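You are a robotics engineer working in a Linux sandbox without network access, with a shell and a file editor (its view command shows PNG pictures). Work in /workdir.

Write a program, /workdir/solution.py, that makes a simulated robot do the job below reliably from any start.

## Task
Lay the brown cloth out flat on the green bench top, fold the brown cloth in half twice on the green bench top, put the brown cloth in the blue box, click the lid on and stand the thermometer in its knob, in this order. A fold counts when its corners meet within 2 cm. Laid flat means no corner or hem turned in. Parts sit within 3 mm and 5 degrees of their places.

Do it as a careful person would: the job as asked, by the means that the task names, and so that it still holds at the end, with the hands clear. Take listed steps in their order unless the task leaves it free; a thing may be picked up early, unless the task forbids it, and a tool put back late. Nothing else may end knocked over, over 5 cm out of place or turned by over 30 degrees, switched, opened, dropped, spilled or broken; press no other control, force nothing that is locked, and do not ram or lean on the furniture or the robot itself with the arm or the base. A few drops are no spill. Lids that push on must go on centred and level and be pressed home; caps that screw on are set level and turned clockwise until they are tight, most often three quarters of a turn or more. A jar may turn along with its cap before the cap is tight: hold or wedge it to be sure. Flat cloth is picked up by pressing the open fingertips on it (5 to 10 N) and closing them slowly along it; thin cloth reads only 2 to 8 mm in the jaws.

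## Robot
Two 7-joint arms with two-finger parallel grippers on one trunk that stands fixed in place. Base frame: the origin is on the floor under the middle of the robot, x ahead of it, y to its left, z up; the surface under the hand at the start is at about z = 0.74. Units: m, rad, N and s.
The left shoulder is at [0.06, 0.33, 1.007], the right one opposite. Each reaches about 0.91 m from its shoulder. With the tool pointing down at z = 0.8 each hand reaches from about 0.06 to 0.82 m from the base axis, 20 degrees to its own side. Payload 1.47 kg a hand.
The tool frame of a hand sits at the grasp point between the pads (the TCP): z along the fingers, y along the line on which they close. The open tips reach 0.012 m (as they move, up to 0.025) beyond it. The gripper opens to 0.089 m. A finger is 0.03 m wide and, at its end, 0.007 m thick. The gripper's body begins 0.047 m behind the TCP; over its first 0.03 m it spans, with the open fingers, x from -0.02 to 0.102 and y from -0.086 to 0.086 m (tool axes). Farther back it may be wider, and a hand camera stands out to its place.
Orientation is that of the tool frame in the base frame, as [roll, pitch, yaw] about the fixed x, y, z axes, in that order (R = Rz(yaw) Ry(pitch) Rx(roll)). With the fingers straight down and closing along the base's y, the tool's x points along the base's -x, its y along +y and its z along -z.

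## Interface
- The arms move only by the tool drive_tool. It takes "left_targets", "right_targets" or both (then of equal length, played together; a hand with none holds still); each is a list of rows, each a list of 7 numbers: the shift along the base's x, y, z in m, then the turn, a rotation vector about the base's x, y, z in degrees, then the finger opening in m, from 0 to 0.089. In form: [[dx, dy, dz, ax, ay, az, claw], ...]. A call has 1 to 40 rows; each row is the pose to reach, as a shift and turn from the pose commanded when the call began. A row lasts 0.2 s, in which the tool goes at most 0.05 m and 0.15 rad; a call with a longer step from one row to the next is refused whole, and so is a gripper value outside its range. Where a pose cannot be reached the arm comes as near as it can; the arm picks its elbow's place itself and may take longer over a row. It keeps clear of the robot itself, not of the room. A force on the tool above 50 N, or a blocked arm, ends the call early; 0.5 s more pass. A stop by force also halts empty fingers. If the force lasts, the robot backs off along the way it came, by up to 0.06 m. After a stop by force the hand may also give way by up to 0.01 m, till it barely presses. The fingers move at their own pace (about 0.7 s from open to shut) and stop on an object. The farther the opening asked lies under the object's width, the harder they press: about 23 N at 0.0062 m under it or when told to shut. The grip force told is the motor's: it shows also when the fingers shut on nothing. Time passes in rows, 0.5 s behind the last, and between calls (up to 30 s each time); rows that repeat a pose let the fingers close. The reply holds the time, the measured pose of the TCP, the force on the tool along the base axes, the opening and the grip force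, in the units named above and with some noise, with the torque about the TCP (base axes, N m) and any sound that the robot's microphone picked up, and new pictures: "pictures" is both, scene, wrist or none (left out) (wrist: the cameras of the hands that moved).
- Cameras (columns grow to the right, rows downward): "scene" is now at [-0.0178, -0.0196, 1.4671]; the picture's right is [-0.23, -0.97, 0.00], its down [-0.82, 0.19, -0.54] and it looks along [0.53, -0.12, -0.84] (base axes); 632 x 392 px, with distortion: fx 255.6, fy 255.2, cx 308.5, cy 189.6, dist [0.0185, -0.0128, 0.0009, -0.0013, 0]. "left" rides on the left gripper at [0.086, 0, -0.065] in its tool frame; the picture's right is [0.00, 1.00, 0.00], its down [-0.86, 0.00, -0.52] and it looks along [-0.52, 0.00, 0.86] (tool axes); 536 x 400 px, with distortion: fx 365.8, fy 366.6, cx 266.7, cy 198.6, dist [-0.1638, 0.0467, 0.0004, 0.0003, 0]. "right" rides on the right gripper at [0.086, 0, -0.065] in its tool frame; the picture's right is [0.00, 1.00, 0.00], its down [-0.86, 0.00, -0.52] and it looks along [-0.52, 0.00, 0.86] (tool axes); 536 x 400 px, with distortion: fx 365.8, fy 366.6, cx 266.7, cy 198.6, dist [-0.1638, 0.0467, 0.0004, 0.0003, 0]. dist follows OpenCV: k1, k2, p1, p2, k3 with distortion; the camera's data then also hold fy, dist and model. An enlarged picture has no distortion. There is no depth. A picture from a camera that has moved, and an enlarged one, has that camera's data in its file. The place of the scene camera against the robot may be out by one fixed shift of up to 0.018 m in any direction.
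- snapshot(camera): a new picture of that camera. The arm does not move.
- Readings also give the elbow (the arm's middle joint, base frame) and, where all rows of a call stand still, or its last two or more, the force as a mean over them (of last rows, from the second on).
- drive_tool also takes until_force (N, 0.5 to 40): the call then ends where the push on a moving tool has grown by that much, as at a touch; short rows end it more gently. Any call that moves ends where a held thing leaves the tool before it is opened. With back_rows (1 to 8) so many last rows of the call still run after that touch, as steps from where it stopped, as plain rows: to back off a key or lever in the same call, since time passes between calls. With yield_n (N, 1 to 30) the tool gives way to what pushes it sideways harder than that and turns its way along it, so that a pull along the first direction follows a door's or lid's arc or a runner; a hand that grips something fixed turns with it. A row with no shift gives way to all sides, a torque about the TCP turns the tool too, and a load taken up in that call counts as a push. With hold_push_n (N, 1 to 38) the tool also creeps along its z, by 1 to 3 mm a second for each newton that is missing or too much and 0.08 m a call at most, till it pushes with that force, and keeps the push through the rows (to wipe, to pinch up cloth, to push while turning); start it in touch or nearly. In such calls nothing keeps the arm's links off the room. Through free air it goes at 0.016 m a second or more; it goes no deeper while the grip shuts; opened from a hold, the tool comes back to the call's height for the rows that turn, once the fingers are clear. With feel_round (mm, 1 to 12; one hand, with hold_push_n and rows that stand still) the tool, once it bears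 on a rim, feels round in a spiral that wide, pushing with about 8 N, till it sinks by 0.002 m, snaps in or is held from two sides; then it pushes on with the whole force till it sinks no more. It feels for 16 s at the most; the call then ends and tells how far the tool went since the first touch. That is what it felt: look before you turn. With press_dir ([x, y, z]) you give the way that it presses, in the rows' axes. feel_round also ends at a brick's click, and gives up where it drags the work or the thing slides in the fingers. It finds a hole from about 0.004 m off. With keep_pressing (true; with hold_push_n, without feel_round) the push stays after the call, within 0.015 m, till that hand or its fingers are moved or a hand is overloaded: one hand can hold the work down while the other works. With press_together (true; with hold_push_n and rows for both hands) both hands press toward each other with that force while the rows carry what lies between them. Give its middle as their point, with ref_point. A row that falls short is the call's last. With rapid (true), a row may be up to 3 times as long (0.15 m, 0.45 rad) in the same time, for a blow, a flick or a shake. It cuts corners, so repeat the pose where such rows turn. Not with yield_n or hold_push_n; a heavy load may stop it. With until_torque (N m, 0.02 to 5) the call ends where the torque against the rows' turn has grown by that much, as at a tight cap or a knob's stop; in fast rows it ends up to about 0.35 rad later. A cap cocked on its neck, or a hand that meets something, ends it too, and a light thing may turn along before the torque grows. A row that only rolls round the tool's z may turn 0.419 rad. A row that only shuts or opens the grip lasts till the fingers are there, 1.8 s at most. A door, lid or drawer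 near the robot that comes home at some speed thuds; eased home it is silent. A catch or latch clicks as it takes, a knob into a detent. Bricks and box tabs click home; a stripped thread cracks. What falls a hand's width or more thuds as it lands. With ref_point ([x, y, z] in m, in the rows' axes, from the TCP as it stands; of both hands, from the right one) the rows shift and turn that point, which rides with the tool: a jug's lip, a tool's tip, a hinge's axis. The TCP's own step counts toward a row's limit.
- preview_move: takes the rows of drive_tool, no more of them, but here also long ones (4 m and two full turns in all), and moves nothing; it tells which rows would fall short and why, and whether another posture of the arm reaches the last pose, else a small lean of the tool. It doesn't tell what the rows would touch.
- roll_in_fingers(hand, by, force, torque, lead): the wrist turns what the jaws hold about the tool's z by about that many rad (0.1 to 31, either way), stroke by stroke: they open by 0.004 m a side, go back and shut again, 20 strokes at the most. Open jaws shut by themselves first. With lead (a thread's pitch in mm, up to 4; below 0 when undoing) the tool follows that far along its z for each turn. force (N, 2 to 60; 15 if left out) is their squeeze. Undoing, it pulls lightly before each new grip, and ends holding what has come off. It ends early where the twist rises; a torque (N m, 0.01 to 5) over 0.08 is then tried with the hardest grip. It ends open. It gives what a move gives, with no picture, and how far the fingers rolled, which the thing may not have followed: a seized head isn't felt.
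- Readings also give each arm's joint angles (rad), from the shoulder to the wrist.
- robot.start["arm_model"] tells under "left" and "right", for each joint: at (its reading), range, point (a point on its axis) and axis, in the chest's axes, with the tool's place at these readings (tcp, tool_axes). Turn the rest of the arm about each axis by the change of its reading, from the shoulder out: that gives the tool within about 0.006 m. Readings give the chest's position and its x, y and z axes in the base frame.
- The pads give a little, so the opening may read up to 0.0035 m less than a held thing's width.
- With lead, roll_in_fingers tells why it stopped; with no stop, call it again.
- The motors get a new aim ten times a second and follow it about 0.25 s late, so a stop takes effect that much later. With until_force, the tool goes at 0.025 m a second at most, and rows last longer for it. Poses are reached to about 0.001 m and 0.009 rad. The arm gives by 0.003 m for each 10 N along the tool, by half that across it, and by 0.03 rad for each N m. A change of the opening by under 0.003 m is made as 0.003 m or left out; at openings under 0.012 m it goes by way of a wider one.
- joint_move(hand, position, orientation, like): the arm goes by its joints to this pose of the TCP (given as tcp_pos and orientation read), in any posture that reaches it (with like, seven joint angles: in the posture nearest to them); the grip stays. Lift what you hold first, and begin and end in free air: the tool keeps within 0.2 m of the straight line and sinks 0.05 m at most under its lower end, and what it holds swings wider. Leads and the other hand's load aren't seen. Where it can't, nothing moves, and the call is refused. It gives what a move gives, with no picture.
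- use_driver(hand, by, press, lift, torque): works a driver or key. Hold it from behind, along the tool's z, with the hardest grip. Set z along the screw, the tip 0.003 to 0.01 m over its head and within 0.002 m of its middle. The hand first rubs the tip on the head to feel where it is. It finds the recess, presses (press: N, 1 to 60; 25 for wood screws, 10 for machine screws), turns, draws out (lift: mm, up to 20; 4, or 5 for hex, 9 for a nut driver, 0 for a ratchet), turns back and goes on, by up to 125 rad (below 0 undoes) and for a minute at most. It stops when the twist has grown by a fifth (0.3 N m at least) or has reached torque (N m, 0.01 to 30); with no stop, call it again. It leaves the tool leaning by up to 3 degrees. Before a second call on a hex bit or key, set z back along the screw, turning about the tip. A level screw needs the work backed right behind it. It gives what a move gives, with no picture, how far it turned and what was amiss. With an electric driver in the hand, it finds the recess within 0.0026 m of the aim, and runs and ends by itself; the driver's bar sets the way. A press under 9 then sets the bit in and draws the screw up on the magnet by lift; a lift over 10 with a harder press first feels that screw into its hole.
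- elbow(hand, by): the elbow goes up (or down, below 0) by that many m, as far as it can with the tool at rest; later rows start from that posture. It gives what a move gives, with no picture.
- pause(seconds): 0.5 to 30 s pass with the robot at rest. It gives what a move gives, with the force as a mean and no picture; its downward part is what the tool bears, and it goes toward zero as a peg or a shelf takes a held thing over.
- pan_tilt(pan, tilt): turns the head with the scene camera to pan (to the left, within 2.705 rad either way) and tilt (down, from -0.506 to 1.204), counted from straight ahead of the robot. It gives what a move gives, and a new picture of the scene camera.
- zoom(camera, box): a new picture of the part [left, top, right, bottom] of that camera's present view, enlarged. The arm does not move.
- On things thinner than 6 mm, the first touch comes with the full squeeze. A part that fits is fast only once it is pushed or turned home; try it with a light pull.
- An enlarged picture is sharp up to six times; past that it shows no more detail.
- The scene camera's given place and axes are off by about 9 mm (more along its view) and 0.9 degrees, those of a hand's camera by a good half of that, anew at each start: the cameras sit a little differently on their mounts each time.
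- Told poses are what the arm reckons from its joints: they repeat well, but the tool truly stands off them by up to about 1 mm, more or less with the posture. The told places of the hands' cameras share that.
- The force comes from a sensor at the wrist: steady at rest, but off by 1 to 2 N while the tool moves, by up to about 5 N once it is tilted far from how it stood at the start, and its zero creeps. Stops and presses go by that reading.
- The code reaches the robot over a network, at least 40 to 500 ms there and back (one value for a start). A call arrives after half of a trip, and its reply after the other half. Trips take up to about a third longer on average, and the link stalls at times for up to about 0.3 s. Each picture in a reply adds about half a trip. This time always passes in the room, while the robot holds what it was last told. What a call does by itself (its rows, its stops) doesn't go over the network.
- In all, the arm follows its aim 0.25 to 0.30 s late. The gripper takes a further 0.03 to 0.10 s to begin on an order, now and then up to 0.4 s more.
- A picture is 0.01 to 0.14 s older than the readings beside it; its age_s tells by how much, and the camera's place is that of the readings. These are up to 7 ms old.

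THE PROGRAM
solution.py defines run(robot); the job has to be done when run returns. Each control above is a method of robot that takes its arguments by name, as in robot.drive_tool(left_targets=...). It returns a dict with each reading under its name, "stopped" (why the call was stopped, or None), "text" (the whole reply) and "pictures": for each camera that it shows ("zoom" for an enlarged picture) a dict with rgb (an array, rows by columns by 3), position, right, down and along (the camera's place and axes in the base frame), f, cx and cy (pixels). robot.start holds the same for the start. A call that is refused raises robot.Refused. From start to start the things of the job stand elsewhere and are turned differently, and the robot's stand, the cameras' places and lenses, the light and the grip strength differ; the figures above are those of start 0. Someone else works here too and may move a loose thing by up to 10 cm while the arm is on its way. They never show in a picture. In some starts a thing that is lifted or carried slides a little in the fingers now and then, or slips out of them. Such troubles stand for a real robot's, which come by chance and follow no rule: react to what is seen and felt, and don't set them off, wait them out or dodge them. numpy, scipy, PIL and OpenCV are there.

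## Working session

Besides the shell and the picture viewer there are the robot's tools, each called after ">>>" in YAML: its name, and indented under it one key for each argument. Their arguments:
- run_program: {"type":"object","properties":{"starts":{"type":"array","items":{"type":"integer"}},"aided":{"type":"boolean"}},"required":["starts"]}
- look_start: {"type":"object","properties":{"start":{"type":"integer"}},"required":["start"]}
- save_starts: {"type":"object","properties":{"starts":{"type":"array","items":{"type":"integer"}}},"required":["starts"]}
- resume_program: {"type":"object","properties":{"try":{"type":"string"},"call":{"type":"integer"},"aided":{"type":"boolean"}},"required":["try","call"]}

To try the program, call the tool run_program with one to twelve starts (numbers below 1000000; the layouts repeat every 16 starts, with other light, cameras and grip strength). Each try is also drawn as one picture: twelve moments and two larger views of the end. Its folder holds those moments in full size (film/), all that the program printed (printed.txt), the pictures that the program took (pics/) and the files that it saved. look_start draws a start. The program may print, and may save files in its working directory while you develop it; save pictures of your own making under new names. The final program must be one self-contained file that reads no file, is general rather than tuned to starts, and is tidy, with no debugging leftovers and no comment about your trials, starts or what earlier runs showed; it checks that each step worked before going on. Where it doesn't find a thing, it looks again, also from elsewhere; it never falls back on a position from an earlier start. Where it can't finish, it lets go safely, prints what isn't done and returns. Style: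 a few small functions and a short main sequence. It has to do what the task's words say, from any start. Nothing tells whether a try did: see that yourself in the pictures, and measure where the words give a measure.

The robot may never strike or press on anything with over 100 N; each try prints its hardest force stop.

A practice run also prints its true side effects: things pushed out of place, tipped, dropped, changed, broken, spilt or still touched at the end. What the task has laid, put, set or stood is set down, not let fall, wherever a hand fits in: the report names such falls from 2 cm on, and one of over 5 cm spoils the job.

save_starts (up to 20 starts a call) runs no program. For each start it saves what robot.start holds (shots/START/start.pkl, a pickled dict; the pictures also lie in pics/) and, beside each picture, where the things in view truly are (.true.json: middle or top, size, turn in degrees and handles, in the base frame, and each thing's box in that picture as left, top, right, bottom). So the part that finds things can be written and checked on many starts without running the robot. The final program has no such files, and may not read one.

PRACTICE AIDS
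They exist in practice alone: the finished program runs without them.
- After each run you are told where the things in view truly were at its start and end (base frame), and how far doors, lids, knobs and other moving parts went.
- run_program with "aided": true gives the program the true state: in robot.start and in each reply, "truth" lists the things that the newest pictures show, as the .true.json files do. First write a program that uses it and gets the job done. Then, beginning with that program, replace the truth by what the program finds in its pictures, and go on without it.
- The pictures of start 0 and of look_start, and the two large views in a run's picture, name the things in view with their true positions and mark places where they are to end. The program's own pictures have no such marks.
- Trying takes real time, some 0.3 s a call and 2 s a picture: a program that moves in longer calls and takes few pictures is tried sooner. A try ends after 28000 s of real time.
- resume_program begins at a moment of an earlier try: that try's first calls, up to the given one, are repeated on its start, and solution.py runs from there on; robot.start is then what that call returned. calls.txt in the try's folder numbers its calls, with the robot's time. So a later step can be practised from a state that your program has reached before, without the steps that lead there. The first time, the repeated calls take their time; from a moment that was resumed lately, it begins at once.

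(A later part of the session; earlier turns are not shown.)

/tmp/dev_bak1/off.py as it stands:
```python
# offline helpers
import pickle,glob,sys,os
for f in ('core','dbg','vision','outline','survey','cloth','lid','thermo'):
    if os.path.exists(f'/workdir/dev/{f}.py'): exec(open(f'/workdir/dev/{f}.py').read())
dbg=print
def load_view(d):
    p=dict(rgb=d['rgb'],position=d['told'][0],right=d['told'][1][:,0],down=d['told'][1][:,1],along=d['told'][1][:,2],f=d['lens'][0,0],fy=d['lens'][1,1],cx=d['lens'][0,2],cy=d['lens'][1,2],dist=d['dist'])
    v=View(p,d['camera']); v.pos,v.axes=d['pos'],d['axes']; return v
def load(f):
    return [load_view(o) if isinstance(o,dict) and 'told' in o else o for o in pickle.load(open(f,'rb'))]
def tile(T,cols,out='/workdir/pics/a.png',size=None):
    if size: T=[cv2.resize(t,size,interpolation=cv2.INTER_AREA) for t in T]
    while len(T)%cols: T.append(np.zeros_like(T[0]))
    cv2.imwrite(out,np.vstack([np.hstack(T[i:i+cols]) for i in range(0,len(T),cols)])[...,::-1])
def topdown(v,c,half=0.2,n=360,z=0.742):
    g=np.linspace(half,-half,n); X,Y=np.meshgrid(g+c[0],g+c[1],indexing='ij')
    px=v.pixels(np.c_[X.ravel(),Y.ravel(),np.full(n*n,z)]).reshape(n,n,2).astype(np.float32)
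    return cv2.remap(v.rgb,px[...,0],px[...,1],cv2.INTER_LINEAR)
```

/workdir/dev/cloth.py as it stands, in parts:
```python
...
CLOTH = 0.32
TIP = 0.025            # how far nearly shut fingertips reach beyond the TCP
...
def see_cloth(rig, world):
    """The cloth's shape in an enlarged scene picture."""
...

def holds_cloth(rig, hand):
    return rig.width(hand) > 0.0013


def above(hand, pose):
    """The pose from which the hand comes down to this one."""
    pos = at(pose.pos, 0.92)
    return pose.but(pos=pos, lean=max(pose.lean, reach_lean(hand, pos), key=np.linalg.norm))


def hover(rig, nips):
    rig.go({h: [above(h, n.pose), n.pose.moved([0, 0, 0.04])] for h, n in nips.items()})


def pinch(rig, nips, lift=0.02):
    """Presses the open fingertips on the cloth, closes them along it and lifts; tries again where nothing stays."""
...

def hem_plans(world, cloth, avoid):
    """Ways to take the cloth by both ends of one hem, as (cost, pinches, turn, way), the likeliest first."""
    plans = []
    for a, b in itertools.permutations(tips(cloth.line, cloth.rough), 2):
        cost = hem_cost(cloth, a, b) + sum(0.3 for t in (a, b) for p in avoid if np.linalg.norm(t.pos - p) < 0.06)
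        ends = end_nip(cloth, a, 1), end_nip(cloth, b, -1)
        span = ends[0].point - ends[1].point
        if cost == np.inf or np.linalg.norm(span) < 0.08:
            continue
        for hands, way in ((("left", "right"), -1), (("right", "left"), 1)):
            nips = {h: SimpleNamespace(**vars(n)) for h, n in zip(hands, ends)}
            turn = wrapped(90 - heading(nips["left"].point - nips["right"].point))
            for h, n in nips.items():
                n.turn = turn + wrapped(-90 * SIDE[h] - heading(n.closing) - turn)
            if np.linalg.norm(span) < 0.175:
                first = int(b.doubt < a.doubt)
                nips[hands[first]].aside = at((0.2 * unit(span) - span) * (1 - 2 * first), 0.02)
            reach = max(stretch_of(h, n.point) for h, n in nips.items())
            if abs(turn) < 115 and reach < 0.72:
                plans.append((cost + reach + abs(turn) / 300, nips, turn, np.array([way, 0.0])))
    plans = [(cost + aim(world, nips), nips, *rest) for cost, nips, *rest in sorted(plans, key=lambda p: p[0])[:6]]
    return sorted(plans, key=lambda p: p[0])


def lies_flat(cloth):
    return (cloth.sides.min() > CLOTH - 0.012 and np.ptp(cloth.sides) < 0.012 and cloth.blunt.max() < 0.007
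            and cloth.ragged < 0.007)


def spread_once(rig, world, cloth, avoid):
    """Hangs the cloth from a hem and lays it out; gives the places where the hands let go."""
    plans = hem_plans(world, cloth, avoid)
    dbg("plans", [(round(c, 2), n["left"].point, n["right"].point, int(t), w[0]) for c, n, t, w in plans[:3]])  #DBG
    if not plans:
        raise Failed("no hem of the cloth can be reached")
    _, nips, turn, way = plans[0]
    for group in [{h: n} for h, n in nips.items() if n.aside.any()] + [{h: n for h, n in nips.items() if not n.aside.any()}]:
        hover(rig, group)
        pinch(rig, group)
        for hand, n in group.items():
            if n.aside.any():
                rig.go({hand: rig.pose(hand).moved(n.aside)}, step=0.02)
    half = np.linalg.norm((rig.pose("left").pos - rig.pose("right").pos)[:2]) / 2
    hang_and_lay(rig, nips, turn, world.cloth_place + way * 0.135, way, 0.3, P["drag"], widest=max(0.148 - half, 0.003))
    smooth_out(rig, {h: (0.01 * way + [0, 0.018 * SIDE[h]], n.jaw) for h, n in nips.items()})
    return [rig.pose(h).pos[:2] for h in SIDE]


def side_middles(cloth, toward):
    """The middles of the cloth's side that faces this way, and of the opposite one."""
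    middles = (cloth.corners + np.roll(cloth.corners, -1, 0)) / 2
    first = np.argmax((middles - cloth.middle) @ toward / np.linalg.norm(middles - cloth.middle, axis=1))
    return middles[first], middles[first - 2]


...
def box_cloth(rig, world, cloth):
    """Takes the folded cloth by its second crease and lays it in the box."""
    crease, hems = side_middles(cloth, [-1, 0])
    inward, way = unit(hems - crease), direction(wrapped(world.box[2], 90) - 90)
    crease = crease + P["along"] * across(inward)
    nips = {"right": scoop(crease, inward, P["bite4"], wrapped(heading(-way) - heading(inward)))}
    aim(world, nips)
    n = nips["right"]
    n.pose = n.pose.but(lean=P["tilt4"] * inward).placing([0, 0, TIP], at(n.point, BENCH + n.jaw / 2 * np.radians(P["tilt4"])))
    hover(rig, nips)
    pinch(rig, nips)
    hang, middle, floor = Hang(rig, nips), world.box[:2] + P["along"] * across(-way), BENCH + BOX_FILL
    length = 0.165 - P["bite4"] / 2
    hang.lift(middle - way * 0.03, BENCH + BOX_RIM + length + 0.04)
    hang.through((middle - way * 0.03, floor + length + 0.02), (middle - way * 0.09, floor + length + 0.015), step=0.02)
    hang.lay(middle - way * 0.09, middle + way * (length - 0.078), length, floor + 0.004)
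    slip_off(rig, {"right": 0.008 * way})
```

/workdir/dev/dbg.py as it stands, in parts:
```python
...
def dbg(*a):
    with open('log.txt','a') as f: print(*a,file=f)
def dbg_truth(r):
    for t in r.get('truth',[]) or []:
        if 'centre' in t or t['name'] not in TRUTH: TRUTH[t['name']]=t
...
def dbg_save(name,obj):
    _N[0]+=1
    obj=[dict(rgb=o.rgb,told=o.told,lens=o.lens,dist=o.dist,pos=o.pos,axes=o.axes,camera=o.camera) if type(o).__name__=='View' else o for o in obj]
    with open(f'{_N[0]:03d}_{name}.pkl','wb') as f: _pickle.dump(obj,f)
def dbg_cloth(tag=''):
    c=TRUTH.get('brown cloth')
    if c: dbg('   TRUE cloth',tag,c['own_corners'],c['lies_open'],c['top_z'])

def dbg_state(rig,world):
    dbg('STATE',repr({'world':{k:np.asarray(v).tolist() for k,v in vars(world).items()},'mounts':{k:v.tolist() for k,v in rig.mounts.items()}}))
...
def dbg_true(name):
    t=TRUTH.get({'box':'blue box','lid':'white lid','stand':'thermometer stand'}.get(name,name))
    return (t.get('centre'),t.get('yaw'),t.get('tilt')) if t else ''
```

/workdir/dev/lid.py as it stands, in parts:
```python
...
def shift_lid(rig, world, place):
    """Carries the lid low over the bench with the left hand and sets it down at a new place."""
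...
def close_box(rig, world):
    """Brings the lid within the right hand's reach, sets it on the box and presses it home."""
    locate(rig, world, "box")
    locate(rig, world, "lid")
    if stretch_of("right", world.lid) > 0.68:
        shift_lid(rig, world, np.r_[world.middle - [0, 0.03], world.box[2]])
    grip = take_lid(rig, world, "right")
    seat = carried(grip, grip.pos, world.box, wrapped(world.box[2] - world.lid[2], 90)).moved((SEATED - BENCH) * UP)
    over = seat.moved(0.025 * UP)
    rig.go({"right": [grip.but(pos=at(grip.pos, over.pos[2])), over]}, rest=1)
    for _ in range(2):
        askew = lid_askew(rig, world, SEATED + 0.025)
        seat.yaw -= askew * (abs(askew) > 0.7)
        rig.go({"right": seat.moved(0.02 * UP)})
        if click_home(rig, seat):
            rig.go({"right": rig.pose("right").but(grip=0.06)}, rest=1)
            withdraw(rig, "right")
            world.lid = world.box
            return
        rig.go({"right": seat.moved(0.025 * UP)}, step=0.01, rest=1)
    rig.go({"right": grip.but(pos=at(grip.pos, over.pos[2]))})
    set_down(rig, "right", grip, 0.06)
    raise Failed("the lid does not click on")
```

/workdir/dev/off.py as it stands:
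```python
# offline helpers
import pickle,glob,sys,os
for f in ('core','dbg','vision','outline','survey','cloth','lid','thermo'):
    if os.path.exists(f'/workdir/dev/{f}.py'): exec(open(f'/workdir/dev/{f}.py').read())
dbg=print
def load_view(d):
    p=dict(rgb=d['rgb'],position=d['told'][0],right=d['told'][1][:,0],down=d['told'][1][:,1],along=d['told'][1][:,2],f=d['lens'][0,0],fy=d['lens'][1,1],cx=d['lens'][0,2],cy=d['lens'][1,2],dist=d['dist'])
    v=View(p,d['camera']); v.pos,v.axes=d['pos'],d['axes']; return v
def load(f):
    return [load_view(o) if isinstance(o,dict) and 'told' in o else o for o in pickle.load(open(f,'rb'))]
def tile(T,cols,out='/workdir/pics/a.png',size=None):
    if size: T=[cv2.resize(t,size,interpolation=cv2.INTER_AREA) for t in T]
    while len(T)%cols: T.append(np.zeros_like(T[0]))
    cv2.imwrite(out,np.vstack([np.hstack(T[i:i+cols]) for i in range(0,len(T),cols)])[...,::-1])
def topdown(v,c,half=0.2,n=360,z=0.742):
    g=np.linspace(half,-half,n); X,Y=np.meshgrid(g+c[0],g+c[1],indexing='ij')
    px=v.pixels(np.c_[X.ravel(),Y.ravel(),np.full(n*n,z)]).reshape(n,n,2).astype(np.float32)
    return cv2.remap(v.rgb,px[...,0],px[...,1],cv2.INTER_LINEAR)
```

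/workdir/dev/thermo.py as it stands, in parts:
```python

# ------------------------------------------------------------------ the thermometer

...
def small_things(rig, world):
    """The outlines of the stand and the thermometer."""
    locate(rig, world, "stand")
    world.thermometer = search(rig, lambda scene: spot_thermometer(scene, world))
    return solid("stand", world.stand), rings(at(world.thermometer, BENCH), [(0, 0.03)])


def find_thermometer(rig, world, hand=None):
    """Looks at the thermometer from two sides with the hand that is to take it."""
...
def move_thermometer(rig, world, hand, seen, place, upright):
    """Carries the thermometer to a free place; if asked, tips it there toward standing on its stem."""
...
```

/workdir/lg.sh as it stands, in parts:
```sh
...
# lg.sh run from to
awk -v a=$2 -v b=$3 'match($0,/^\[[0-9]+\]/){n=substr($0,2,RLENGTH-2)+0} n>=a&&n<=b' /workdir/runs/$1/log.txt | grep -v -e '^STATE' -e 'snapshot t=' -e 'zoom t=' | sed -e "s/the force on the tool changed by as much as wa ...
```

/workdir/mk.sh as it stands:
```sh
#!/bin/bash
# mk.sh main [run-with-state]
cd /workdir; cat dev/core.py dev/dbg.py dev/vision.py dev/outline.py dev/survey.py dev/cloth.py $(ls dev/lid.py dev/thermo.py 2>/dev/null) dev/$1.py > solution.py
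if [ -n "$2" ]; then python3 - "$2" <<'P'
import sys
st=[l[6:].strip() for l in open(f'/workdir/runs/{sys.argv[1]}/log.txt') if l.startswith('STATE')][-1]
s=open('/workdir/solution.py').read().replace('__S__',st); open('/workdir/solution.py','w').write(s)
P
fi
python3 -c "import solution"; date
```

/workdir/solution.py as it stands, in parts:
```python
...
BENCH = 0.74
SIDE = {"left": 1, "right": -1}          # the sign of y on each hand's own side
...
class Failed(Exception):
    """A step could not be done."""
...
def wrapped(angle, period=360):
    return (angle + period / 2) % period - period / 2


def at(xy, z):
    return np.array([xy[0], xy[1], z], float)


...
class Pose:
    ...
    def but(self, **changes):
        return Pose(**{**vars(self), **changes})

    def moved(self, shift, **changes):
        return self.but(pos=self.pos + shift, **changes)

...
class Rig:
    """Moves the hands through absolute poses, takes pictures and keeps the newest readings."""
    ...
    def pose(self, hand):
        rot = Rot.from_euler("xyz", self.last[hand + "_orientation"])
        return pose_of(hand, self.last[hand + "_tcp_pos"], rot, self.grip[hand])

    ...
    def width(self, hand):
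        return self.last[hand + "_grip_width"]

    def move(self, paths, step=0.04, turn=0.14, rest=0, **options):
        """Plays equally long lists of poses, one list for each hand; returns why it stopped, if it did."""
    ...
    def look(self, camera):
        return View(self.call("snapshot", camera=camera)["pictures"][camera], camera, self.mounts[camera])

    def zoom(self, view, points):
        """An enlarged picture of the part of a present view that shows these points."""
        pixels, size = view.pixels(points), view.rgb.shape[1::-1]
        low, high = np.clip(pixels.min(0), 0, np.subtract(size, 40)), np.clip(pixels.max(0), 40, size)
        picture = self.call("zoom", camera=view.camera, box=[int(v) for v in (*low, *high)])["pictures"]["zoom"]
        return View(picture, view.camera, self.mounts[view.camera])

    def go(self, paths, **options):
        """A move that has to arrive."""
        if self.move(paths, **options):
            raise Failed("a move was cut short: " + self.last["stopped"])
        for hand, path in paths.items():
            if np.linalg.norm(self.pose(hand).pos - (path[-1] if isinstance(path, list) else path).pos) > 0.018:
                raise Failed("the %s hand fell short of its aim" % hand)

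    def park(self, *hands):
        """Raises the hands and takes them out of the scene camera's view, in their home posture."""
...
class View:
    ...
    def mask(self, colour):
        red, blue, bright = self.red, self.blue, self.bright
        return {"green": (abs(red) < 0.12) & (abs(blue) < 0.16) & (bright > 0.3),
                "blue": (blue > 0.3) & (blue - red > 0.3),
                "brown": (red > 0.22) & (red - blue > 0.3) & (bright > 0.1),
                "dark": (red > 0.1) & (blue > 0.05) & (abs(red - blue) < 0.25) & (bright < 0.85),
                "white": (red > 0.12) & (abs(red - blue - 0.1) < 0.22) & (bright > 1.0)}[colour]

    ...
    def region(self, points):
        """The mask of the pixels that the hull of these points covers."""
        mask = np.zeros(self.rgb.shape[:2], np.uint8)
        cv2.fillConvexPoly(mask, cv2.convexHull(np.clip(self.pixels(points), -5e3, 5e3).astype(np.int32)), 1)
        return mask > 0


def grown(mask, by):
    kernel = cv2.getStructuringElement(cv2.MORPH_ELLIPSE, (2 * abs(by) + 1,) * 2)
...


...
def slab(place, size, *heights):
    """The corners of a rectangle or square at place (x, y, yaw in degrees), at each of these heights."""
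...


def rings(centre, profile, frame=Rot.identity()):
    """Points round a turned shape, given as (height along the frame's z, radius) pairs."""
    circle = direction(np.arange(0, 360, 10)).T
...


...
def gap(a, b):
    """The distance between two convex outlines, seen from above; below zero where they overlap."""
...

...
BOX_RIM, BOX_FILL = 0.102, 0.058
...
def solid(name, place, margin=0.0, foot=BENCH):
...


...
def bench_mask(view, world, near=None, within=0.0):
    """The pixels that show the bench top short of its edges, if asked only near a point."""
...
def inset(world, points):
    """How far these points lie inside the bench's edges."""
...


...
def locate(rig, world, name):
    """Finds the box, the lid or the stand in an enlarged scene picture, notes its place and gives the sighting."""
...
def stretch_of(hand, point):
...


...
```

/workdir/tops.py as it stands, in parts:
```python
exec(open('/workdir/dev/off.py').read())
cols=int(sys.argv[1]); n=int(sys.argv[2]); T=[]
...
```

```bash
cd /workdir && sed -i 's/world\.cloth_place/world.middle/g' dev/cloth.py && python3 - <<'E'
s=open('dev/cloth.py').read()
s=s.replace('''def hover(rig, nips):
    rig.go({h: [above(h, n.pose), n.pose.moved([0, 0, 0.04])] for h, n in nips.items()})
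''','''def hover(rig, nips, cloth=None):
    """Brings the hands over their pinches; makes sure that the cloth, if given, still lies as it was seen."""
    rig.go({h: [above(h, n.pose), n.pose.moved([0, 0, 0.04])] for h, n in nips.items()})
    if cloth:
        scene = rig.look("scene")
        known = grown(scene.region([at(p, BENCH) for p in cloth.line]), 3)
        near = scene.region(slab(np.r_[cloth.line.mean(0), 0], CLOTH + 0.15, BENCH))
        stray = grown(scene.mask("brown") & near & ~known, -1).sum()
        dbg("   stray", stray); dbg_cloth("hover")  #DBG
        if stray > 40:
            raise Failed("the cloth has been moved")
''')
s=s.replace('''def spread_once(rig, world, cloth, avoid):
    """Hangs the cloth from a hem and lays it out; gives the places where the hands let go."""
    plans = hem_plans(world, cloth, avoid)''','''def spread_once(rig, world, cloth):
    """Hangs the cloth from a hem and lays it out."""
    plans = hem_plans(world, cloth)''')
s=s.replace("def hem_plans(world, cloth, avoid):","def hem_plans(world, cloth):").replace("for p in avoid if","for p in world.let_go if")
s=s.replace('''        hover(rig, group)
        pinch(rig, group)
''','''        hover(rig, group, cloth)
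        pinch(rig, group)
        cloth = None
''')
s=s.replace('''    return [rig.pose(h).pos[:2] for h in SIDE]
''','')
s=s.replace("    hover(rig, nips)\n","    hover(rig, nips, cloth)\n")
s=s.replace('''    crease, hems = side_middles(cloth, [-1, 0])
''','''    locate(rig, world, "box")
    crease, hems = side_middles(cloth, [-1, 0])
''')
open('dev/cloth.py','w').write(s)
s=open('dev/dbg.py').read()
s=s.replace('''    if c: dbg('   TRUE cloth',tag,c['own_corners'],c['lies_open'],c['top_z'])''','''    if c:
        k=np.array(c['own_corners']); d=[int(1000*np.linalg.norm(k[i]-k[j])) for i,j in ((0,1),(1,2),(2,3),(3,0),(0,2),(1,3))]
        dbg('   TRUE cloth',tag,c['own_corners'] if not tag else '',c['lies_open'],c['top_z'],'d',d)''')
open('dev/dbg.py','w').write(s)
E
cat > dev/job.py <<'E'

# ------------------------------------------------------------------ the job

def work_place(world):
    """The middle of a square for the spread cloth, beside the box and clear of the stand."""
    middle = np.array([max(0.35, world.bench[:, 0].min() + 0.035), world.box[1] + 0.2]) + CLOTH / 2
    for _ in range(5):
        middle[0] += 0.01 * (gap(slab(np.r_[middle, 0], CLOTH, 0), solid("stand", world.stand)) < 0.035)
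    return middle


def free_place(world, start, outline, obstacles):
    """The place nearest to the start at which outline(place) is on the bench, clear of (obstacle, distance) pairs."""
    def cost(place):
        crowded = sum(max(0, distance - gap(outline(place), obstacle)) for obstacle, distance in obstacles)
        return 50 * crowded + np.linalg.norm(place[:2] - start[:2]) + abs(place[2] - start[2]) / 1000

    places = [start + [dx, dy, turn] for dx in np.arange(-0.12, 0.2, 0.02) for dy in np.arange(0, 0.4, 0.02)
              for turn in {0, -wrapped(start[2], 90)}]
    return min((p for p in places if inset(world, outline(p)).min() > 0.005 and 0.24 < stretch_of("left", p) < 0.7), key=cost)


def make_room(rig, world):
    """Moves the thermometer and the lid aside where they are in the cloth's way."""
    world.middle = work_place(world)
    locate(rig, world, "lid")
    stand, thermometer = small_things(rig, world)
    swept = slab(np.r_[world.middle, 0], (CLOTH + 0.24, CLOTH + 0.06), 0)
    if gap(thermometer, swept) < 0:
        hand, seen = find_thermometer(rig, world, "left")
        place = free_place(world, np.r_[seen.middle[:2], 0], lambda p: rings(at(p, 0), [(0, 0.05)]),
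                           [(swept, 0.04), (stand, 0.015), (solid("lid", world.lid), 0.015)])
        move_thermometer(rig, world, hand, seen, place, upright=False)
        stand, thermometer = small_things(rig, world)
        if gap(thermometer, swept) < 0:
            raise Failed("the thermometer is still in the way")
    needed = slab(np.r_[world.middle + [0.02, 0], 0], CLOTH + 0.12, 0)
    if gap(solid("lid", world.lid), needed) < 0:
        place = free_place(world, world.lid, lambda p: solid("lid", p), [(needed, 0.015), (stand, 0.025), (thermometer, 0.025)])
        dbg("lid to", place)  #DBG
        shift_lid(rig, world, place)
        if gap(solid("lid", world.lid), needed) < -0.03:
            raise Failed("the lid is still in the way")


def folds_shown(cloth):
    """How many neat folds the outline shows: 0 for the flat cloth, -1 for none of these."""
    short, long = sorted((cloth.sides[::2], cloth.sides[1::2]), key=sum)
    if lies_flat(cloth):
        return 0
    if short.max() < CLOTH / 2 + 0.02 and short.min() > CLOTH / 2 - 0.015 and cloth.ragged < 0.02:
        if abs(long - CLOTH).max() < 0.02:
            return 1
        if long.max() < CLOTH / 2 + 0.025:
            return 2
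    return -1


def in_box(rig, world):
    """Whether the cloth shows inside the box and nowhere else."""
    scene = rig.look("scene")
    view = rig.zoom(scene, solid("box", world.box, 0.06))
    dbg_cloth(); dbg_save("boxed", (view, world.box, TRUTH.get("brown cloth")))  #DBG
    brown, mouth = grown(view.mask("brown"), -2), view.region(slab(world.box, 0.222, BENCH + BOX_RIM))
    return brown[mouth].mean() > 0.15 and (brown & ~mouth & bench_mask(view, world)).sum() < 50


def pack_cloth(rig, world):
    """Spreads the cloth, folds it twice and lays it in the box; spreads it anew where a fold doesn't come out neat."""
    folds, world.let_go = -1, []
    for _ in range(P["rounds"]):
        cloth = see_cloth(rig, world)
        folds = folds_shown(cloth) if folds_shown(cloth) <= folds + 1 else -1
        dbg("STAGE", folds, "real %d" % (_time.time() - _T0)); dbg_state(rig, world)  #DBG
        try:
            {-1: spread_once, 0: first_fold, 1: second_fold, 2: box_cloth}[folds](rig, world, cloth)
        except Failed as trouble:
            dbg("FAILED", trouble)  #DBG
            let_go(rig)
        world.let_go = [rig.pose(hand).pos[:2] for hand in SIDE]
        rig.park()
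        if folds == 2 and in_box(rig, world):
            return
    raise Failed("the cloth does not come out neat")


def let_go(rig):
    """Lowers what the hands still hold till it rests, and opens the fingers."""
    shut = [hand for hand in SIDE if rig.grip[hand] == 0]
    lowered = {hand: rig.pose(hand).but(pos=at(rig.pose(hand).pos, BENCH + TIP)) for hand in shut if holds(rig, hand)}
    if lowered:
        rig.move(lowered, step=0.01, until_force=3)
    if shut:
        rig.move({hand: rig.pose(hand).but(grip=rig.width(hand) + 0.025) for hand in shut}, rest=2)


def persist(rig, world, step, tries):
    """Does a step, starting it over where it fails; tells whether it got done."""
    for _ in range(tries):
        try:
            step(rig, world)
            rig.park()
            dbg("DONE", step.__name__, "real %d" % (_time.time() - _T0)); dbg_state(rig, world)  #DBG
            return True
        except (Failed, rig.robot.Refused) as trouble:
            print("Trouble:", trouble)
            dbg("FAILED", trouble)  #DBG
            let_go(rig)
            rig.park()
    return False


E
sed -i 's/holds_cloth/holds/g' dev/cloth.py
cat > dev/m1.py <<'E'
P=dict(tilt=12,inset=0.001,bite4=0.024,tilt4=6,along=0.0,pics=False,clean=19,doubt=13,drag=0.10,rounds=7)
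def run(robot):
    rig, world = Rig(robot), SimpleNamespace()
    dbg_truth(robot.start)
    steps = [(survey, 3, "finding the things"), (make_room, 4, "making room"), (pack_cloth, 1, "folding and packing the cloth"),
             (close_box, 4, "clicking the lid on"), (stand_in_knob, 4, "standing the thermometer in the knob")]
    for k, (step, tries, _) in enumerate(steps):
        if not persist(rig, world, step, tries):
            print("Not done:", "; ".join(name for *_, name in steps[k:]))
            return
    print("Done.")
E
sed -i 's#\$(ls dev/lid.py dev/thermo.py 2>/dev/null)#dev/lid.py dev/thermo.py dev/job.py#' mk.sh; sed -i "s/'lid','thermo')/'lid','thermo','job')/" dev/off.py
./mk.sh m1; python3 -m pyflakes solution.py 2>&1 | head -20
python3 - <<'E'
exec(open('/workdir/dev/off.py').read())
import json,time
for s in range(16):
    d=json.load(open(glob.glob(f'shots/{s}/pics/*scene*.true.json')[0]))
    T={t['name']:t for t in d if 'centre' in t or t['name']=='green bench top'}
    b=T['green bench top']['top']
    if 'thermometer stand' not in T: T['thermometer stand']=dict(centre=[b[0]-0.27,b[1]+0.325,0],yaw=-90)
    pl=lambda n: np.r_[T[n]['centre'][:2],T[n]['yaw']]
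    w=SimpleNamespace(bench=slab(np.r_[b[:2],0],(0.68,1.18),0)[:,:2],box=pl('blue box'),lid=pl('white lid'),stand=pl('thermometer stand'))
    w.middle=work_place(w); th=pl('thermometer'); stand=solid('stand',w.stand); ring=lambda p,r: rings(at(p,0),[(0,r)])
    swept = slab(np.r_[w.middle, 0], (CLOTH + 0.24, CLOTH + 0.06), 0); o=f"{s} mid {w.middle} stand {w.stand[:2]}"
    t0=time.time()
    if gap(ring(th,0.03),swept)<0:
        p=free_place(w,np.r_[th[:2],0],lambda p:ring(p,0.05),[(swept, 0.04), (stand, 0.015), (solid("lid", w.lid), 0.015)]); o+=f" th {th[:2]}->{p[:2]} gaps {[round(gap(ring(p,0.05),x),3) for x in (swept,stand,solid('lid',w.lid))]}"; th=p
    needed = slab(np.r_[w.middle + [0.02, 0], 0], CLOTH + 0.12, 0)
    if gap(solid("lid", w.lid), needed) < 0:
        p=free_place(w,w.lid,lambda p: solid("lid", p), [(needed, 0.015), (stand, 0.025), (ring(th,0.03), 0.025)]); o+=f" lid {w.lid}->{p} gaps {[round(gap(solid('lid',p),x),3) for x in (needed,stand,ring(th,0.03))]}"
    print(o.replace('np.float64',''),'%.1fs'%(time.time()-t0))
E
```

```text
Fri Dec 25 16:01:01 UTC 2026
python3.13: No module named pyflakesTraceback (most recent call last):
  File "<stdin>", line 5, in <module>
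TypeError: string indices must be integers, not 'str'
```

```bash
cd /workdir && cat > /tmp/room.py <<'E'
exec(open('/workdir/dev/off.py').read())
import json,time
for s in range(16):
    d=json.load(open(glob.glob(f'shots/{s}/pics/*scene*.true.json')[0])); d=d if isinstance(d,list) else d['things']
    T={t['name']:t for t in d if 'centre' in t or t['name']=='green bench top'}
    b=T['green bench top']['top']
    if 'thermometer stand' not in T: T['thermometer stand']=dict(centre=[b[0]-0.27,b[1]+0.325,0],yaw=-90)
    pl=lambda n: np.r_[T[n]['centre'][:2],T[n]['yaw']]
    w=SimpleNamespace(bench=slab(np.r_[b[:2],0],(0.68,1.18),0)[:,:2],box=pl('blue box'),lid=pl('white lid'),stand=pl('thermometer stand'))
    w.middle=work_place(w); th=pl('thermometer'); stand=solid('stand',w.stand); ring=lambda p,r: rings(at(p,0),[(0,r)])
    swept = slab(np.r_[w.middle, 0], (CLOTH + 0.24, CLOTH + 0.06), 0); o=f"{s} mid {w.middle} stand {w.stand[:2]}"
    t0=time.time()
    if gap(ring(th,0.03),swept)<0:
        p=free_place(w,np.r_[th[:2],0],lambda p:ring(p,0.05),[(swept, 0.04), (stand, 0.015), (solid("lid", w.lid), 0.015)]); o+=f" th {th[:2]}->{p[:2]} gaps {[round(gap(ring(p,0.05),x),3) for x in (swept,stand,solid('lid',w.lid))]}"; th=p
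    needed = slab(np.r_[w.middle + [0.02, 0], 0], CLOTH + 0.12, 0)
    if gap(solid("lid", w.lid), needed) < 0:
        p=free_place(w,w.lid,lambda p: solid("lid", p), [(needed, 0.015), (stand, 0.025), (ring(th,0.03), 0.025)]); o+=f" lid {w.lid}->{p} gaps {[round(gap(solid('lid',p),x),3) for x in (needed,stand,ring(th,0.03))]}"
    print(o.replace('np.float64',''),'%.1fs'%(time.time()-t0))
E
python3 /tmp/room.py
```

```text
0 mid [ 0.51  -0.065] stand [0.33  0.225] lid [ 0.599  0.144 70.   ]->[ 0.599  0.324 70.   ] gaps [(0.022), (0.087), (0.14)] 0.1s
1 mid [0.51  0.085] stand [0.386 0.375] th [0.434 0.282]->[0.494 0.382] gaps [(0.057), (0.021), (0.031)] lid [  0.706   0.415 -58.   ]->[  0.706   0.435 -90.   ] gaps [(0.015), (0.167), (0.067)] 0.1s
2 mid [0.555 0.085] stand [0.43  0.375] th [0.541 0.241]->[0.541 0.381] gaps [(0.056), (0.026), (0.04)] lid [0.756 0.336 8.   ]->[0.736 0.436 0.   ] gaps [(0.016), (0.156), (0.05)] 0.1s
3 mid [0.51  0.085] stand [0.38  0.375] th [0.421 0.217]->[0.481 0.377] gaps [(0.052), (0.016), (0.03)] lid [  0.707   0.322 110.   ]->[ 0.707  0.442 90.   ] gaps [(0.022), (0.177), (0.081)] 0.1s
4 mid [0.51  0.035] stand [0.324 0.321] lid [  0.588   0.375 116.   ]->[ 0.588  0.395 90.   ] gaps [(0.025), (0.1), (0.141)] 0.1s
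5 mid [0.54  0.035] stand [0.309 0.218] th [0.325 0.114]->[0.325 0.334] gaps [(0.059), (0.022), (0.053)] lid [  0.54    0.387 111.   ]->[ 0.54   0.387 90.   ] gaps [(0.017), (0.078), (0.07)] 0.1s
6 mid [0.51  0.085] stand [0.38  0.375] lid [   0.773    0.264 -107.   ]->[  0.733   0.444 -90.   ] gaps [(0.024), (0.203), (0.098)] 0.1s
7 mid [0.51  0.085] stand [0.341 0.375] th [0.291 0.289]->[0.331 0.489] gaps [(0.164), (0.018), (0.146)] lid [ 0.652  0.374 45.   ]->[ 0.652  0.454 90.   ] gaps [(0.034), (0.154), (0.176)] 0.1s
8 mid [0.51  0.085] stand [0.28  0.375] lid [  0.584   0.379 -17.   ]->[0.584 0.439 0.   ] gaps [(0.019), (0.154), (0.141)] 0.1s
9 mid [0.51  0.085] stand [0.372 0.415] lid [  0.626   0.288 164.   ]->[  0.626   0.448 180.   ] gaps [(0.028), (0.101), (0.119)] 0.1s
10 mid [0.51  0.085] stand [0.38  0.375] lid [ 0.701  0.223 80.   ]->[ 0.721  0.443 80.   ] gaps [(0.016), (0.173), (0.131)] 0.1s
11 mid [0.555 0.035] stand [0.43  0.325] th [0.431 0.18 ]->[0.511 0.42 ] gaps [(0.145), (0.018), (0.016)] lid [  0.677   0.335 147.   ]->[  0.697   0.395 180.   ] gaps [(0.025), (0.117), (0.041)] 0.1s
12 mid [0.555 0.085] stand [0.43  0.375] lid [   0.755    0.235 -170.   ]->[   0.735    0.435 -180.   ] gaps [(0.015), (0.155), (0.112)] 0.1s
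13 mid [0.51  0.035] stand [0.28  0.325] th [0.254 0.176]->[0.294 0.436] gaps [(0.161), (0.016), (0.062)] lid [   0.499    0.33  -118.   ]->[  0.499   0.39  -90.   ] gaps [(0.02), (0.069), (0.06)] 0.1s
14 mid [0.51  0.035] stand [0.33  0.325] lid [  0.605   0.237 -66.   ]->[  0.605   0.397 -90.   ] gaps [(0.027), (0.125), (0.094)] 0.1s
15 mid [ 0.51  -0.015] stand [0.38  0.275] lid [  0.672   0.248 156.   ]->[  0.672   0.348 180.   ] gaps [(0.028), (0.142), (0.193)] 0.1s
```

>>> run_program:
  starts: [0,5,2,13]
  aided: true

```text
start 0: the program ran to its end; ended at 338 s after 143 calls; force stops 0; side effects: none; picture: runs/022_start0/film.png
truly, at the start (base frame, m): brown cloth middle [0.44, -0.105, 0.758], its own corners [[0.477, -0.031, 0.741], [0.545, -0.1, 0.742], [0.331, -0.171, 0.741], [0.345, 0.009, 0.742]], 33% lying open; green bench top top [0.6, -0.1, 0.74], turned -90.0 degrees; blue box top [0.47, -0.425, 0.798], turned -90.0 degrees; thermometer middle [0.311, 0.16, 0.76], turned 68.0 degrees; white lid middle [0.599, 0.144, 0.76], turned 70.0 degrees; blue box middle [0.47, -0.425, 0.791], turned -90.0 degrees; thermometer stand middle [0.33, 0.225, 0.758], turned -90.0 degrees
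truly, at the end (base frame, m): brown cloth middle [0.522, -0.068, 0.741], its own corners [[0.681, -0.233, 0.745], [0.357, -0.226, 0.748], [0.361, 0.095, 0.741], [0.668, 0.074, 0.741]], 99% lying open; green bench top top [0.6, -0.1, 0.74], turned -90.0 degrees; blue box top [0.47, -0.425, 0.798], turned -90.0 degrees; thermometer middle [0.311, 0.16, 0.76], turned 68.0 degrees; white lid middle [0.601, 0.284, 0.76], turned 90.0 degrees; blue box middle [0.47, -0.425, 0.791], turned -90.0 degrees; thermometer stand middle [0.33, 0.225, 0.758], turned -90.0 degrees
Trouble: the cloth does not come out neat
Not done: folding and packing the cloth; clicking the lid on; standing the thermometer in the knob

start 5: the program ran to its end; ended at 341 s after 154 calls; force stops 0; side effects: none; picture: runs/022_start5/film.png
truly, at the start (base frame, m): brown cloth middle [0.443, -0.038, 0.755], its own corners [[0.5, 0.003, 0.741], [0.547, -0.057, 0.749], [0.336, -0.086, 0.741], [0.395, 0.085, 0.742]], 30% lying open; green bench top top [0.6, 0.0, 0.74], turned -90.0 degrees; blue box top [0.47, -0.325, 0.798], turned -90.0 degrees; thermometer middle [0.325, 0.114, 0.76], turned 130.0 degrees; white lid middle [0.54, 0.387, 0.76], turned 111.0 degrees; thermometer stand middle [0.309, 0.218, 0.758], turned -95.0 degrees; blue box middle [0.47, -0.325, 0.791], turned -90.0 degrees
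truly, at the end (base frame, m): brown cloth middle [0.527, 0.056, 0.743], its own corners [[0.393, -0.13, 0.745], [0.413, 0.175, 0.741], [0.653, 0.242, 0.748], [0.712, -0.069, 0.744]], 92% lying open; green bench top top [0.6, 0.0, 0.74], turned -90.0 degrees; blue box top [0.47, -0.325, 0.798], turned -90.0 degrees; thermometer middle [0.325, 0.333, 0.76], turned 49.0 degrees; white lid middle [0.54, 0.387, 0.76], turned 90.0 degrees; blue box middle [0.47, -0.325, 0.791], turned -90.0 degrees; thermometer stand middle [0.309, 0.218, 0.758], turned -95.0 degrees
Trouble: the cloth does not come out neat
Not done: folding and packing the cloth; clicking the lid on; standing the thermometer in the knob

start 2: the program ran to its end; ended at 467 s after 231 calls; force stops 0; side effects: none; picture: runs/022_start2/film.png
truly, at the start (base frame, m): brown cloth middle [0.513, -0.011, 0.757], its own corners [[0.579, 0.024, 0.741], [0.617, -0.043, 0.747], [0.4, -0.076, 0.741], [0.486, 0.124, 0.741]], 35% lying open; green bench top top [0.7, 0.05, 0.74], turned -90.0 degrees; blue box top [0.57, -0.275, 0.798], turned -90.0 degrees; thermometer middle [0.541, 0.241, 0.76], turned -147.0 degrees; white lid middle [0.756, 0.336, 0.76], turned 8.0 degrees; blue box middle [0.57, -0.275, 0.791], turned -90.0 degrees; thermometer stand middle [0.43, 0.375, 0.758], turned -90.0 degrees
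truly, at the end (base frame, m): brown cloth middle [0.572, -0.297, 0.803], its own corners [[0.646, -0.212, 0.803], [0.643, -0.213, 0.804], [0.643, -0.226, 0.799], [0.648, -0.225, 0.801]], 25% lying open; green bench top top [0.7, 0.05, 0.74], turned -90.0 degrees; thermometer middle [0.571, -0.275, 0.868], turned 124.0 degrees; white lid middle [0.571, -0.275, 0.854], turned 0.0 degrees; thermometer stand middle [0.43, 0.375, 0.758], turned -90.0 degrees; blue box middle [0.571, -0.275, 0.791], turned -90.0 degrees
Trouble: the thermometer does not look as it should
Trouble: a move was cut short: stopped in row 6 (left hand): the force on the tool changed by as much as was asked; the commanded pose now lies on the row's line, as far along as the tool got
Done.

start 13: the program ran to its end; ended at 347 s after 160 calls; force stops 0; side effects: none; picture: runs/022_start13/film.png
truly, at the start (base frame, m): brown cloth middle [0.411, 0.014, 0.757], its own corners [[0.463, 0.066, 0.741], [0.521, 0.007, 0.744], [0.296, -0.057, 0.741], [0.404, 0.133, 0.742]], 33% lying open; green bench top top [0.55, 0.0, 0.74], turned -90.0 degrees; blue box top [0.42, -0.325, 0.798], turned -90.0 degrees; thermometer middle [0.254, 0.176, 0.76], turned -153.0 degrees; white lid middle [0.499, 0.33, 0.76], turned -118.0 degrees; blue box middle [0.42, -0.325, 0.791], turned -90.0 degrees; thermometer stand middle [0.28, 0.325, 0.758], turned -90.0 degrees
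truly, at the end (base frame, m): brown cloth middle [0.517, 0.038, 0.742], its own corners [[0.359, -0.119, 0.741], [0.362, 0.192, 0.741], [0.625, 0.199, 0.741], [0.606, -0.109, 0.741]], 89% lying open; green bench top top [0.55, 0.0, 0.74], turned -90.0 degrees; blue box top [0.42, -0.325, 0.798], turned -90.0 degrees; thermometer middle [0.293, 0.433, 0.76], turned 128.0 degrees; white lid middle [0.499, 0.389, 0.76], turned -90.0 degrees; blue box middle [0.42, -0.325, 0.791], turned -90.0 degrees; thermometer stand middle [0.28, 0.325, 0.758], turned -90.0 degrees
Trouble: the cloth does not come out neat
Not done: folding and packing the cloth; clicking the lid on; standing the thermometer in the knob
```

```bash
cd /workdir; for d in runs/022_*; do echo == $d; grep -E "STAGE|FAILED|DONE|TRUE cloth  |SEEN|stray|LOST|pressed|sunk|ASKEW" $d/log.txt | sed -e 's/np.float64//g; s/TRUE cloth  \[.*\]\] /T /' | cut -c1-170; done
```

```text
== runs/022_start0
DONE survey real 28
DONE make_room real 62
   T 0.33 0.8 d [96, 225, 180, 137, 202, 227]
   SEEN sides [0.2107 0.1484 0.2281 0.1829] blunt [0.0109 0.0161 0.0081 0.0136] ragged 0.0229 area 0.356
STAGE -1 real 63
   stray 0
   T 0.87 0.763 d [272, 278, 262, 295, 414, 369]
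   SEEN sides [0.3159 0.3039 0.325  0.2983] blunt [0.0181 0.0196 0.0205 0.015 ] ragged 0.0161 area 0.913
STAGE -1 real 286
   stray 0
   T 0.94 0.759 d [287, 295, 316, 319, 449, 410]
   SEEN sides [0.291  0.3317 0.3413 0.3137] blunt [0.0129 0.0051 0.0092 0.0158] ragged 0.0143 area 0.974
STAGE -1 real 435
   stray 0
   T 0.98 0.755 d [309, 310, 310, 313, 456, 422]
   SEEN sides [0.3198 0.3272 0.3331 0.3207] blunt [0.0147 0.0004 0.0086 0.0091] ragged 0.0127 area 1.025
STAGE -1 real 568
   stray 0
   T 0.99 0.75 d [322, 319, 319, 321, 457, 449]
   SEEN sides [0.3243 0.328  0.3321 0.3191] blunt [0.0011 0.0013 0.0063 0.0043] ragged 0.0050 area 1.036
STAGE -1 real 696
   stray 0
   T 0.99 0.755 d [323, 323, 302, 299, 458, 422]
   SEEN sides [0.3282 0.3132 0.3312 0.3274] blunt [0.0041 0.0009 0.0138 0.0071] ragged 0.0099 area 1.025
STAGE -1 real 824
   stray 0
   T 0.98 0.751 d [323, 322, 305, 306, 458, 429]
   SEEN sides [0.3292 0.3239 0.3311 0.3234] blunt [0.0038 0.0012 0.0158 0.0041] ragged 0.0111 area 1.037
STAGE -1 real 929
   stray 0
FAILED the cloth does not come out neat
== runs/022_start13
DONE survey real 24
DONE make_room real 92
   T 0.33 0.795 d [82, 233, 218, 89, 207, 171]
   SEEN sides [0.197  0.2114 0.2275 0.175 ] blunt [0.0171 0.0621 0.0192 0.0237] ragged 0.0578 area 0.340
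STAGE -1 real 94
   stray 0
   T 0.9 0.757 d [266, 315, 311, 322, 456, 400]
   SEEN sides [0.3239 0.2909 0.3293 0.3024] blunt [0.0011 0.0026 0.0036 0.0026] ragged 0.0111 area 0.947
STAGE -1 real 291
   stray 0
   T 0.88 0.767 d [284, 321, 304, 247, 384, 429]
   SEEN sides [0.3233 0.2959 0.3276 0.2863] blunt [0.0027 0.0071 0.0108 0.0084] ragged 0.0189 area 0.924
STAGE -1 real 423
   stray 0
   T 0.96 0.76 d [321, 319, 293, 323, 461, 426]
   SEEN sides [0.3317 0.3104 0.3265 0.3244] blunt [0.0038 0.0013 0.0192 0.0052] ragged 0.0146 area 1.008
STAGE -1 real 551
   stray 0
   T 0.92 0.756 d [323, 270, 309, 319, 424, 439]
   SEEN sides [0.3312 0.2982 0.3322 0.2928] blunt [0.0049 0.0021 0.0029 0.002 ] ragged 0.0218 area 0.963
STAGE -1 real 677
   stray 0
   T 0.88 0.761 d [323, 217, 310, 318, 385, 435]
   SEEN sides [0.3324 0.3037 0.3303 0.2647] blunt [0.0037 0.0032 0.0093 0.0064] ragged 0.0181 area 0.918
STAGE -1 real 810
   stray 0
   T 0.87 0.765 d [322, 250, 280, 302, 384, 428]
   SEEN sides [0.3317 0.2809 0.326  0.2852] blunt [0.005  0.0045 0.001  0.0089] ragged 0.0235 area 0.911
STAGE -1 real 924
   stray 0
FAILED the cloth does not come out neat
== runs/022_start2
DONE survey real 32
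FAILED the thermometer does not look as it should
DONE make_room real 140
   T 0.35 0.797 d [77, 219, 217, 136, 205, 212]
   SEEN sides [0.2276 0.1811 0.241  0.1973] blunt [0.0278 0.0198 0.0375 0.0327] ragged 0.0635 area 0.375
STAGE -1 real 142
   stray 0
   T 0.85 0.768 d [265, 310, 290, 326, 439, 403]
   SEEN sides [0.3078 0.2821 0.3285 0.279 ] blunt [0.0058 0.0067 0.0037 0.0039] ragged 0.0143 area 0.879
STAGE -1 real 330
   stray 0
   T 0.98 0.748 d [321, 321, 319, 322, 457, 449]
   SEEN sides [0.3285 0.3203 0.3237 0.3228] blunt [0.0036 0.0043 0.0047 0.0009] ragged 0.0041 area 1.023
STAGE 0 real 470
   stray 0
   T 0.51 0.752 d [9, 322, 5, 326, 331, 317]
   SEEN sides [0.1614 0.3278 0.1578 0.3292] blunt [0.0017 0.0034 0.0047 0.003 ] ragged 0.0062 area 0.515
STAGE 1 real 577
   stray 0
   T 0.26 0.759 d [8, 7, 13, 4, 14, 9]
   SEEN sides [0.1622 0.1646 0.1635 0.1637] blunt [0.0021 0.0033 0.0009 0.001 ] ragged 0.0093 area 0.263
STAGE 2 real 766
   stray 0
   T 0.25 0.817 d [3, 13, 5, 13, 15, 12]
DONE pack_cloth real 885
   ASKEW [-0.0024 -0.0004  0.1281] 0.92 ([0.571, -0.278, 0.878], 0.0, 1) ([0.57, -0.275, 0.791], -90.0, 0)
   pressed 0.00029999999999996696 ([0.571, -0.275, 0.854], 0.0, 0) ([0.571, -0.275, 0.791], -90.0, 0) ['heard: snap']
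DONE close_box real 969
FAILED a move was cut short: stopped in row 6 (left hand): the force on the tool changed by as much as was asked; the commanded pose now lies on the row's line, as far al
   sunk 0.026200000000000112 ([0.571, -0.275, 0.868], 124.0, 0) ([0.571, -0.275, 0.854], 0.0, 0)
DONE stand_in_knob real 1134
== runs/022_start5
DONE survey real 37
DONE make_room real 112
   T 0.3 0.789 d [76, 213, 180, 133, 186, 208]
   SEEN sides [0.2122 0.1559 0.2175 0.1908] blunt [0.0245 0.0393 0.0175 0.0243] ragged 0.0424 area 0.317
STAGE -1 real 114
   stray 0
   T 0.81 0.774 d [252, 211, 249, 321, 403, 312]
   SEEN sides [0.2964 0.2822 0.331  0.2794] blunt [0.0115 0.0356 0.0008 0.0042] ragged 0.0255 area 0.844
STAGE -1 real 341
   stray 0
   T 0.94 0.753 d [284, 261, 308, 309, 447, 369]
   SEEN sides [0.3259 0.3179 0.3269 0.3138] blunt [0.0048 0.0066 0.0417 0.0038] ragged 0.0292 area 0.986
STAGE -1 real 480
   stray 0
   T 0.96 0.756 d [282, 261, 320, 301, 443, 374]
   SEEN sides [0.3294 0.3205 0.327  0.3176] blunt [0.0031 0.0022 0.0416 0.0124] ragged 0.0293 area 1.001
STAGE -1 real 596
FAILED the left hand fell short of its aim
   T 0.96 0.756 d [282, 261, 320, 301, 443, 374]
   SEEN sides [0.3294 0.3206 0.3271 0.3178] blunt [0.0032 0.0022 0.0413 0.0125] ragged 0.0292 area 1.001
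STAGE -1 real 619
   stray 0
FAILED the left hand fell short of its aim
   T 0.62 0.768 d [273, 154, 253, 200, 351, 277]
   SEEN sides [0.2952 0.2143 0.3333 0.2254] blunt [0.01   0.0087 0.0389 0.0184] ragged 0.0274 area 0.647
STAGE -1 real 724
   stray 0
   T 0.91 0.754 d [295, 219, 316, 320, 441, 363]
   SEEN sides [0.3376 0.3253 0.2874 0.3185] blunt [0.0151 0.0026 0.0056 0.0193] ragged 0.0250 area 0.946
STAGE -1 real 864
   stray 0
FAILED the cloth does not come out neat
```

```bash
cd /workdir && python3 tops.py 7 280 runs/022_start0 runs/022_start13 runs/022_start5 runs/022_start2
```

```text
(no output)
```

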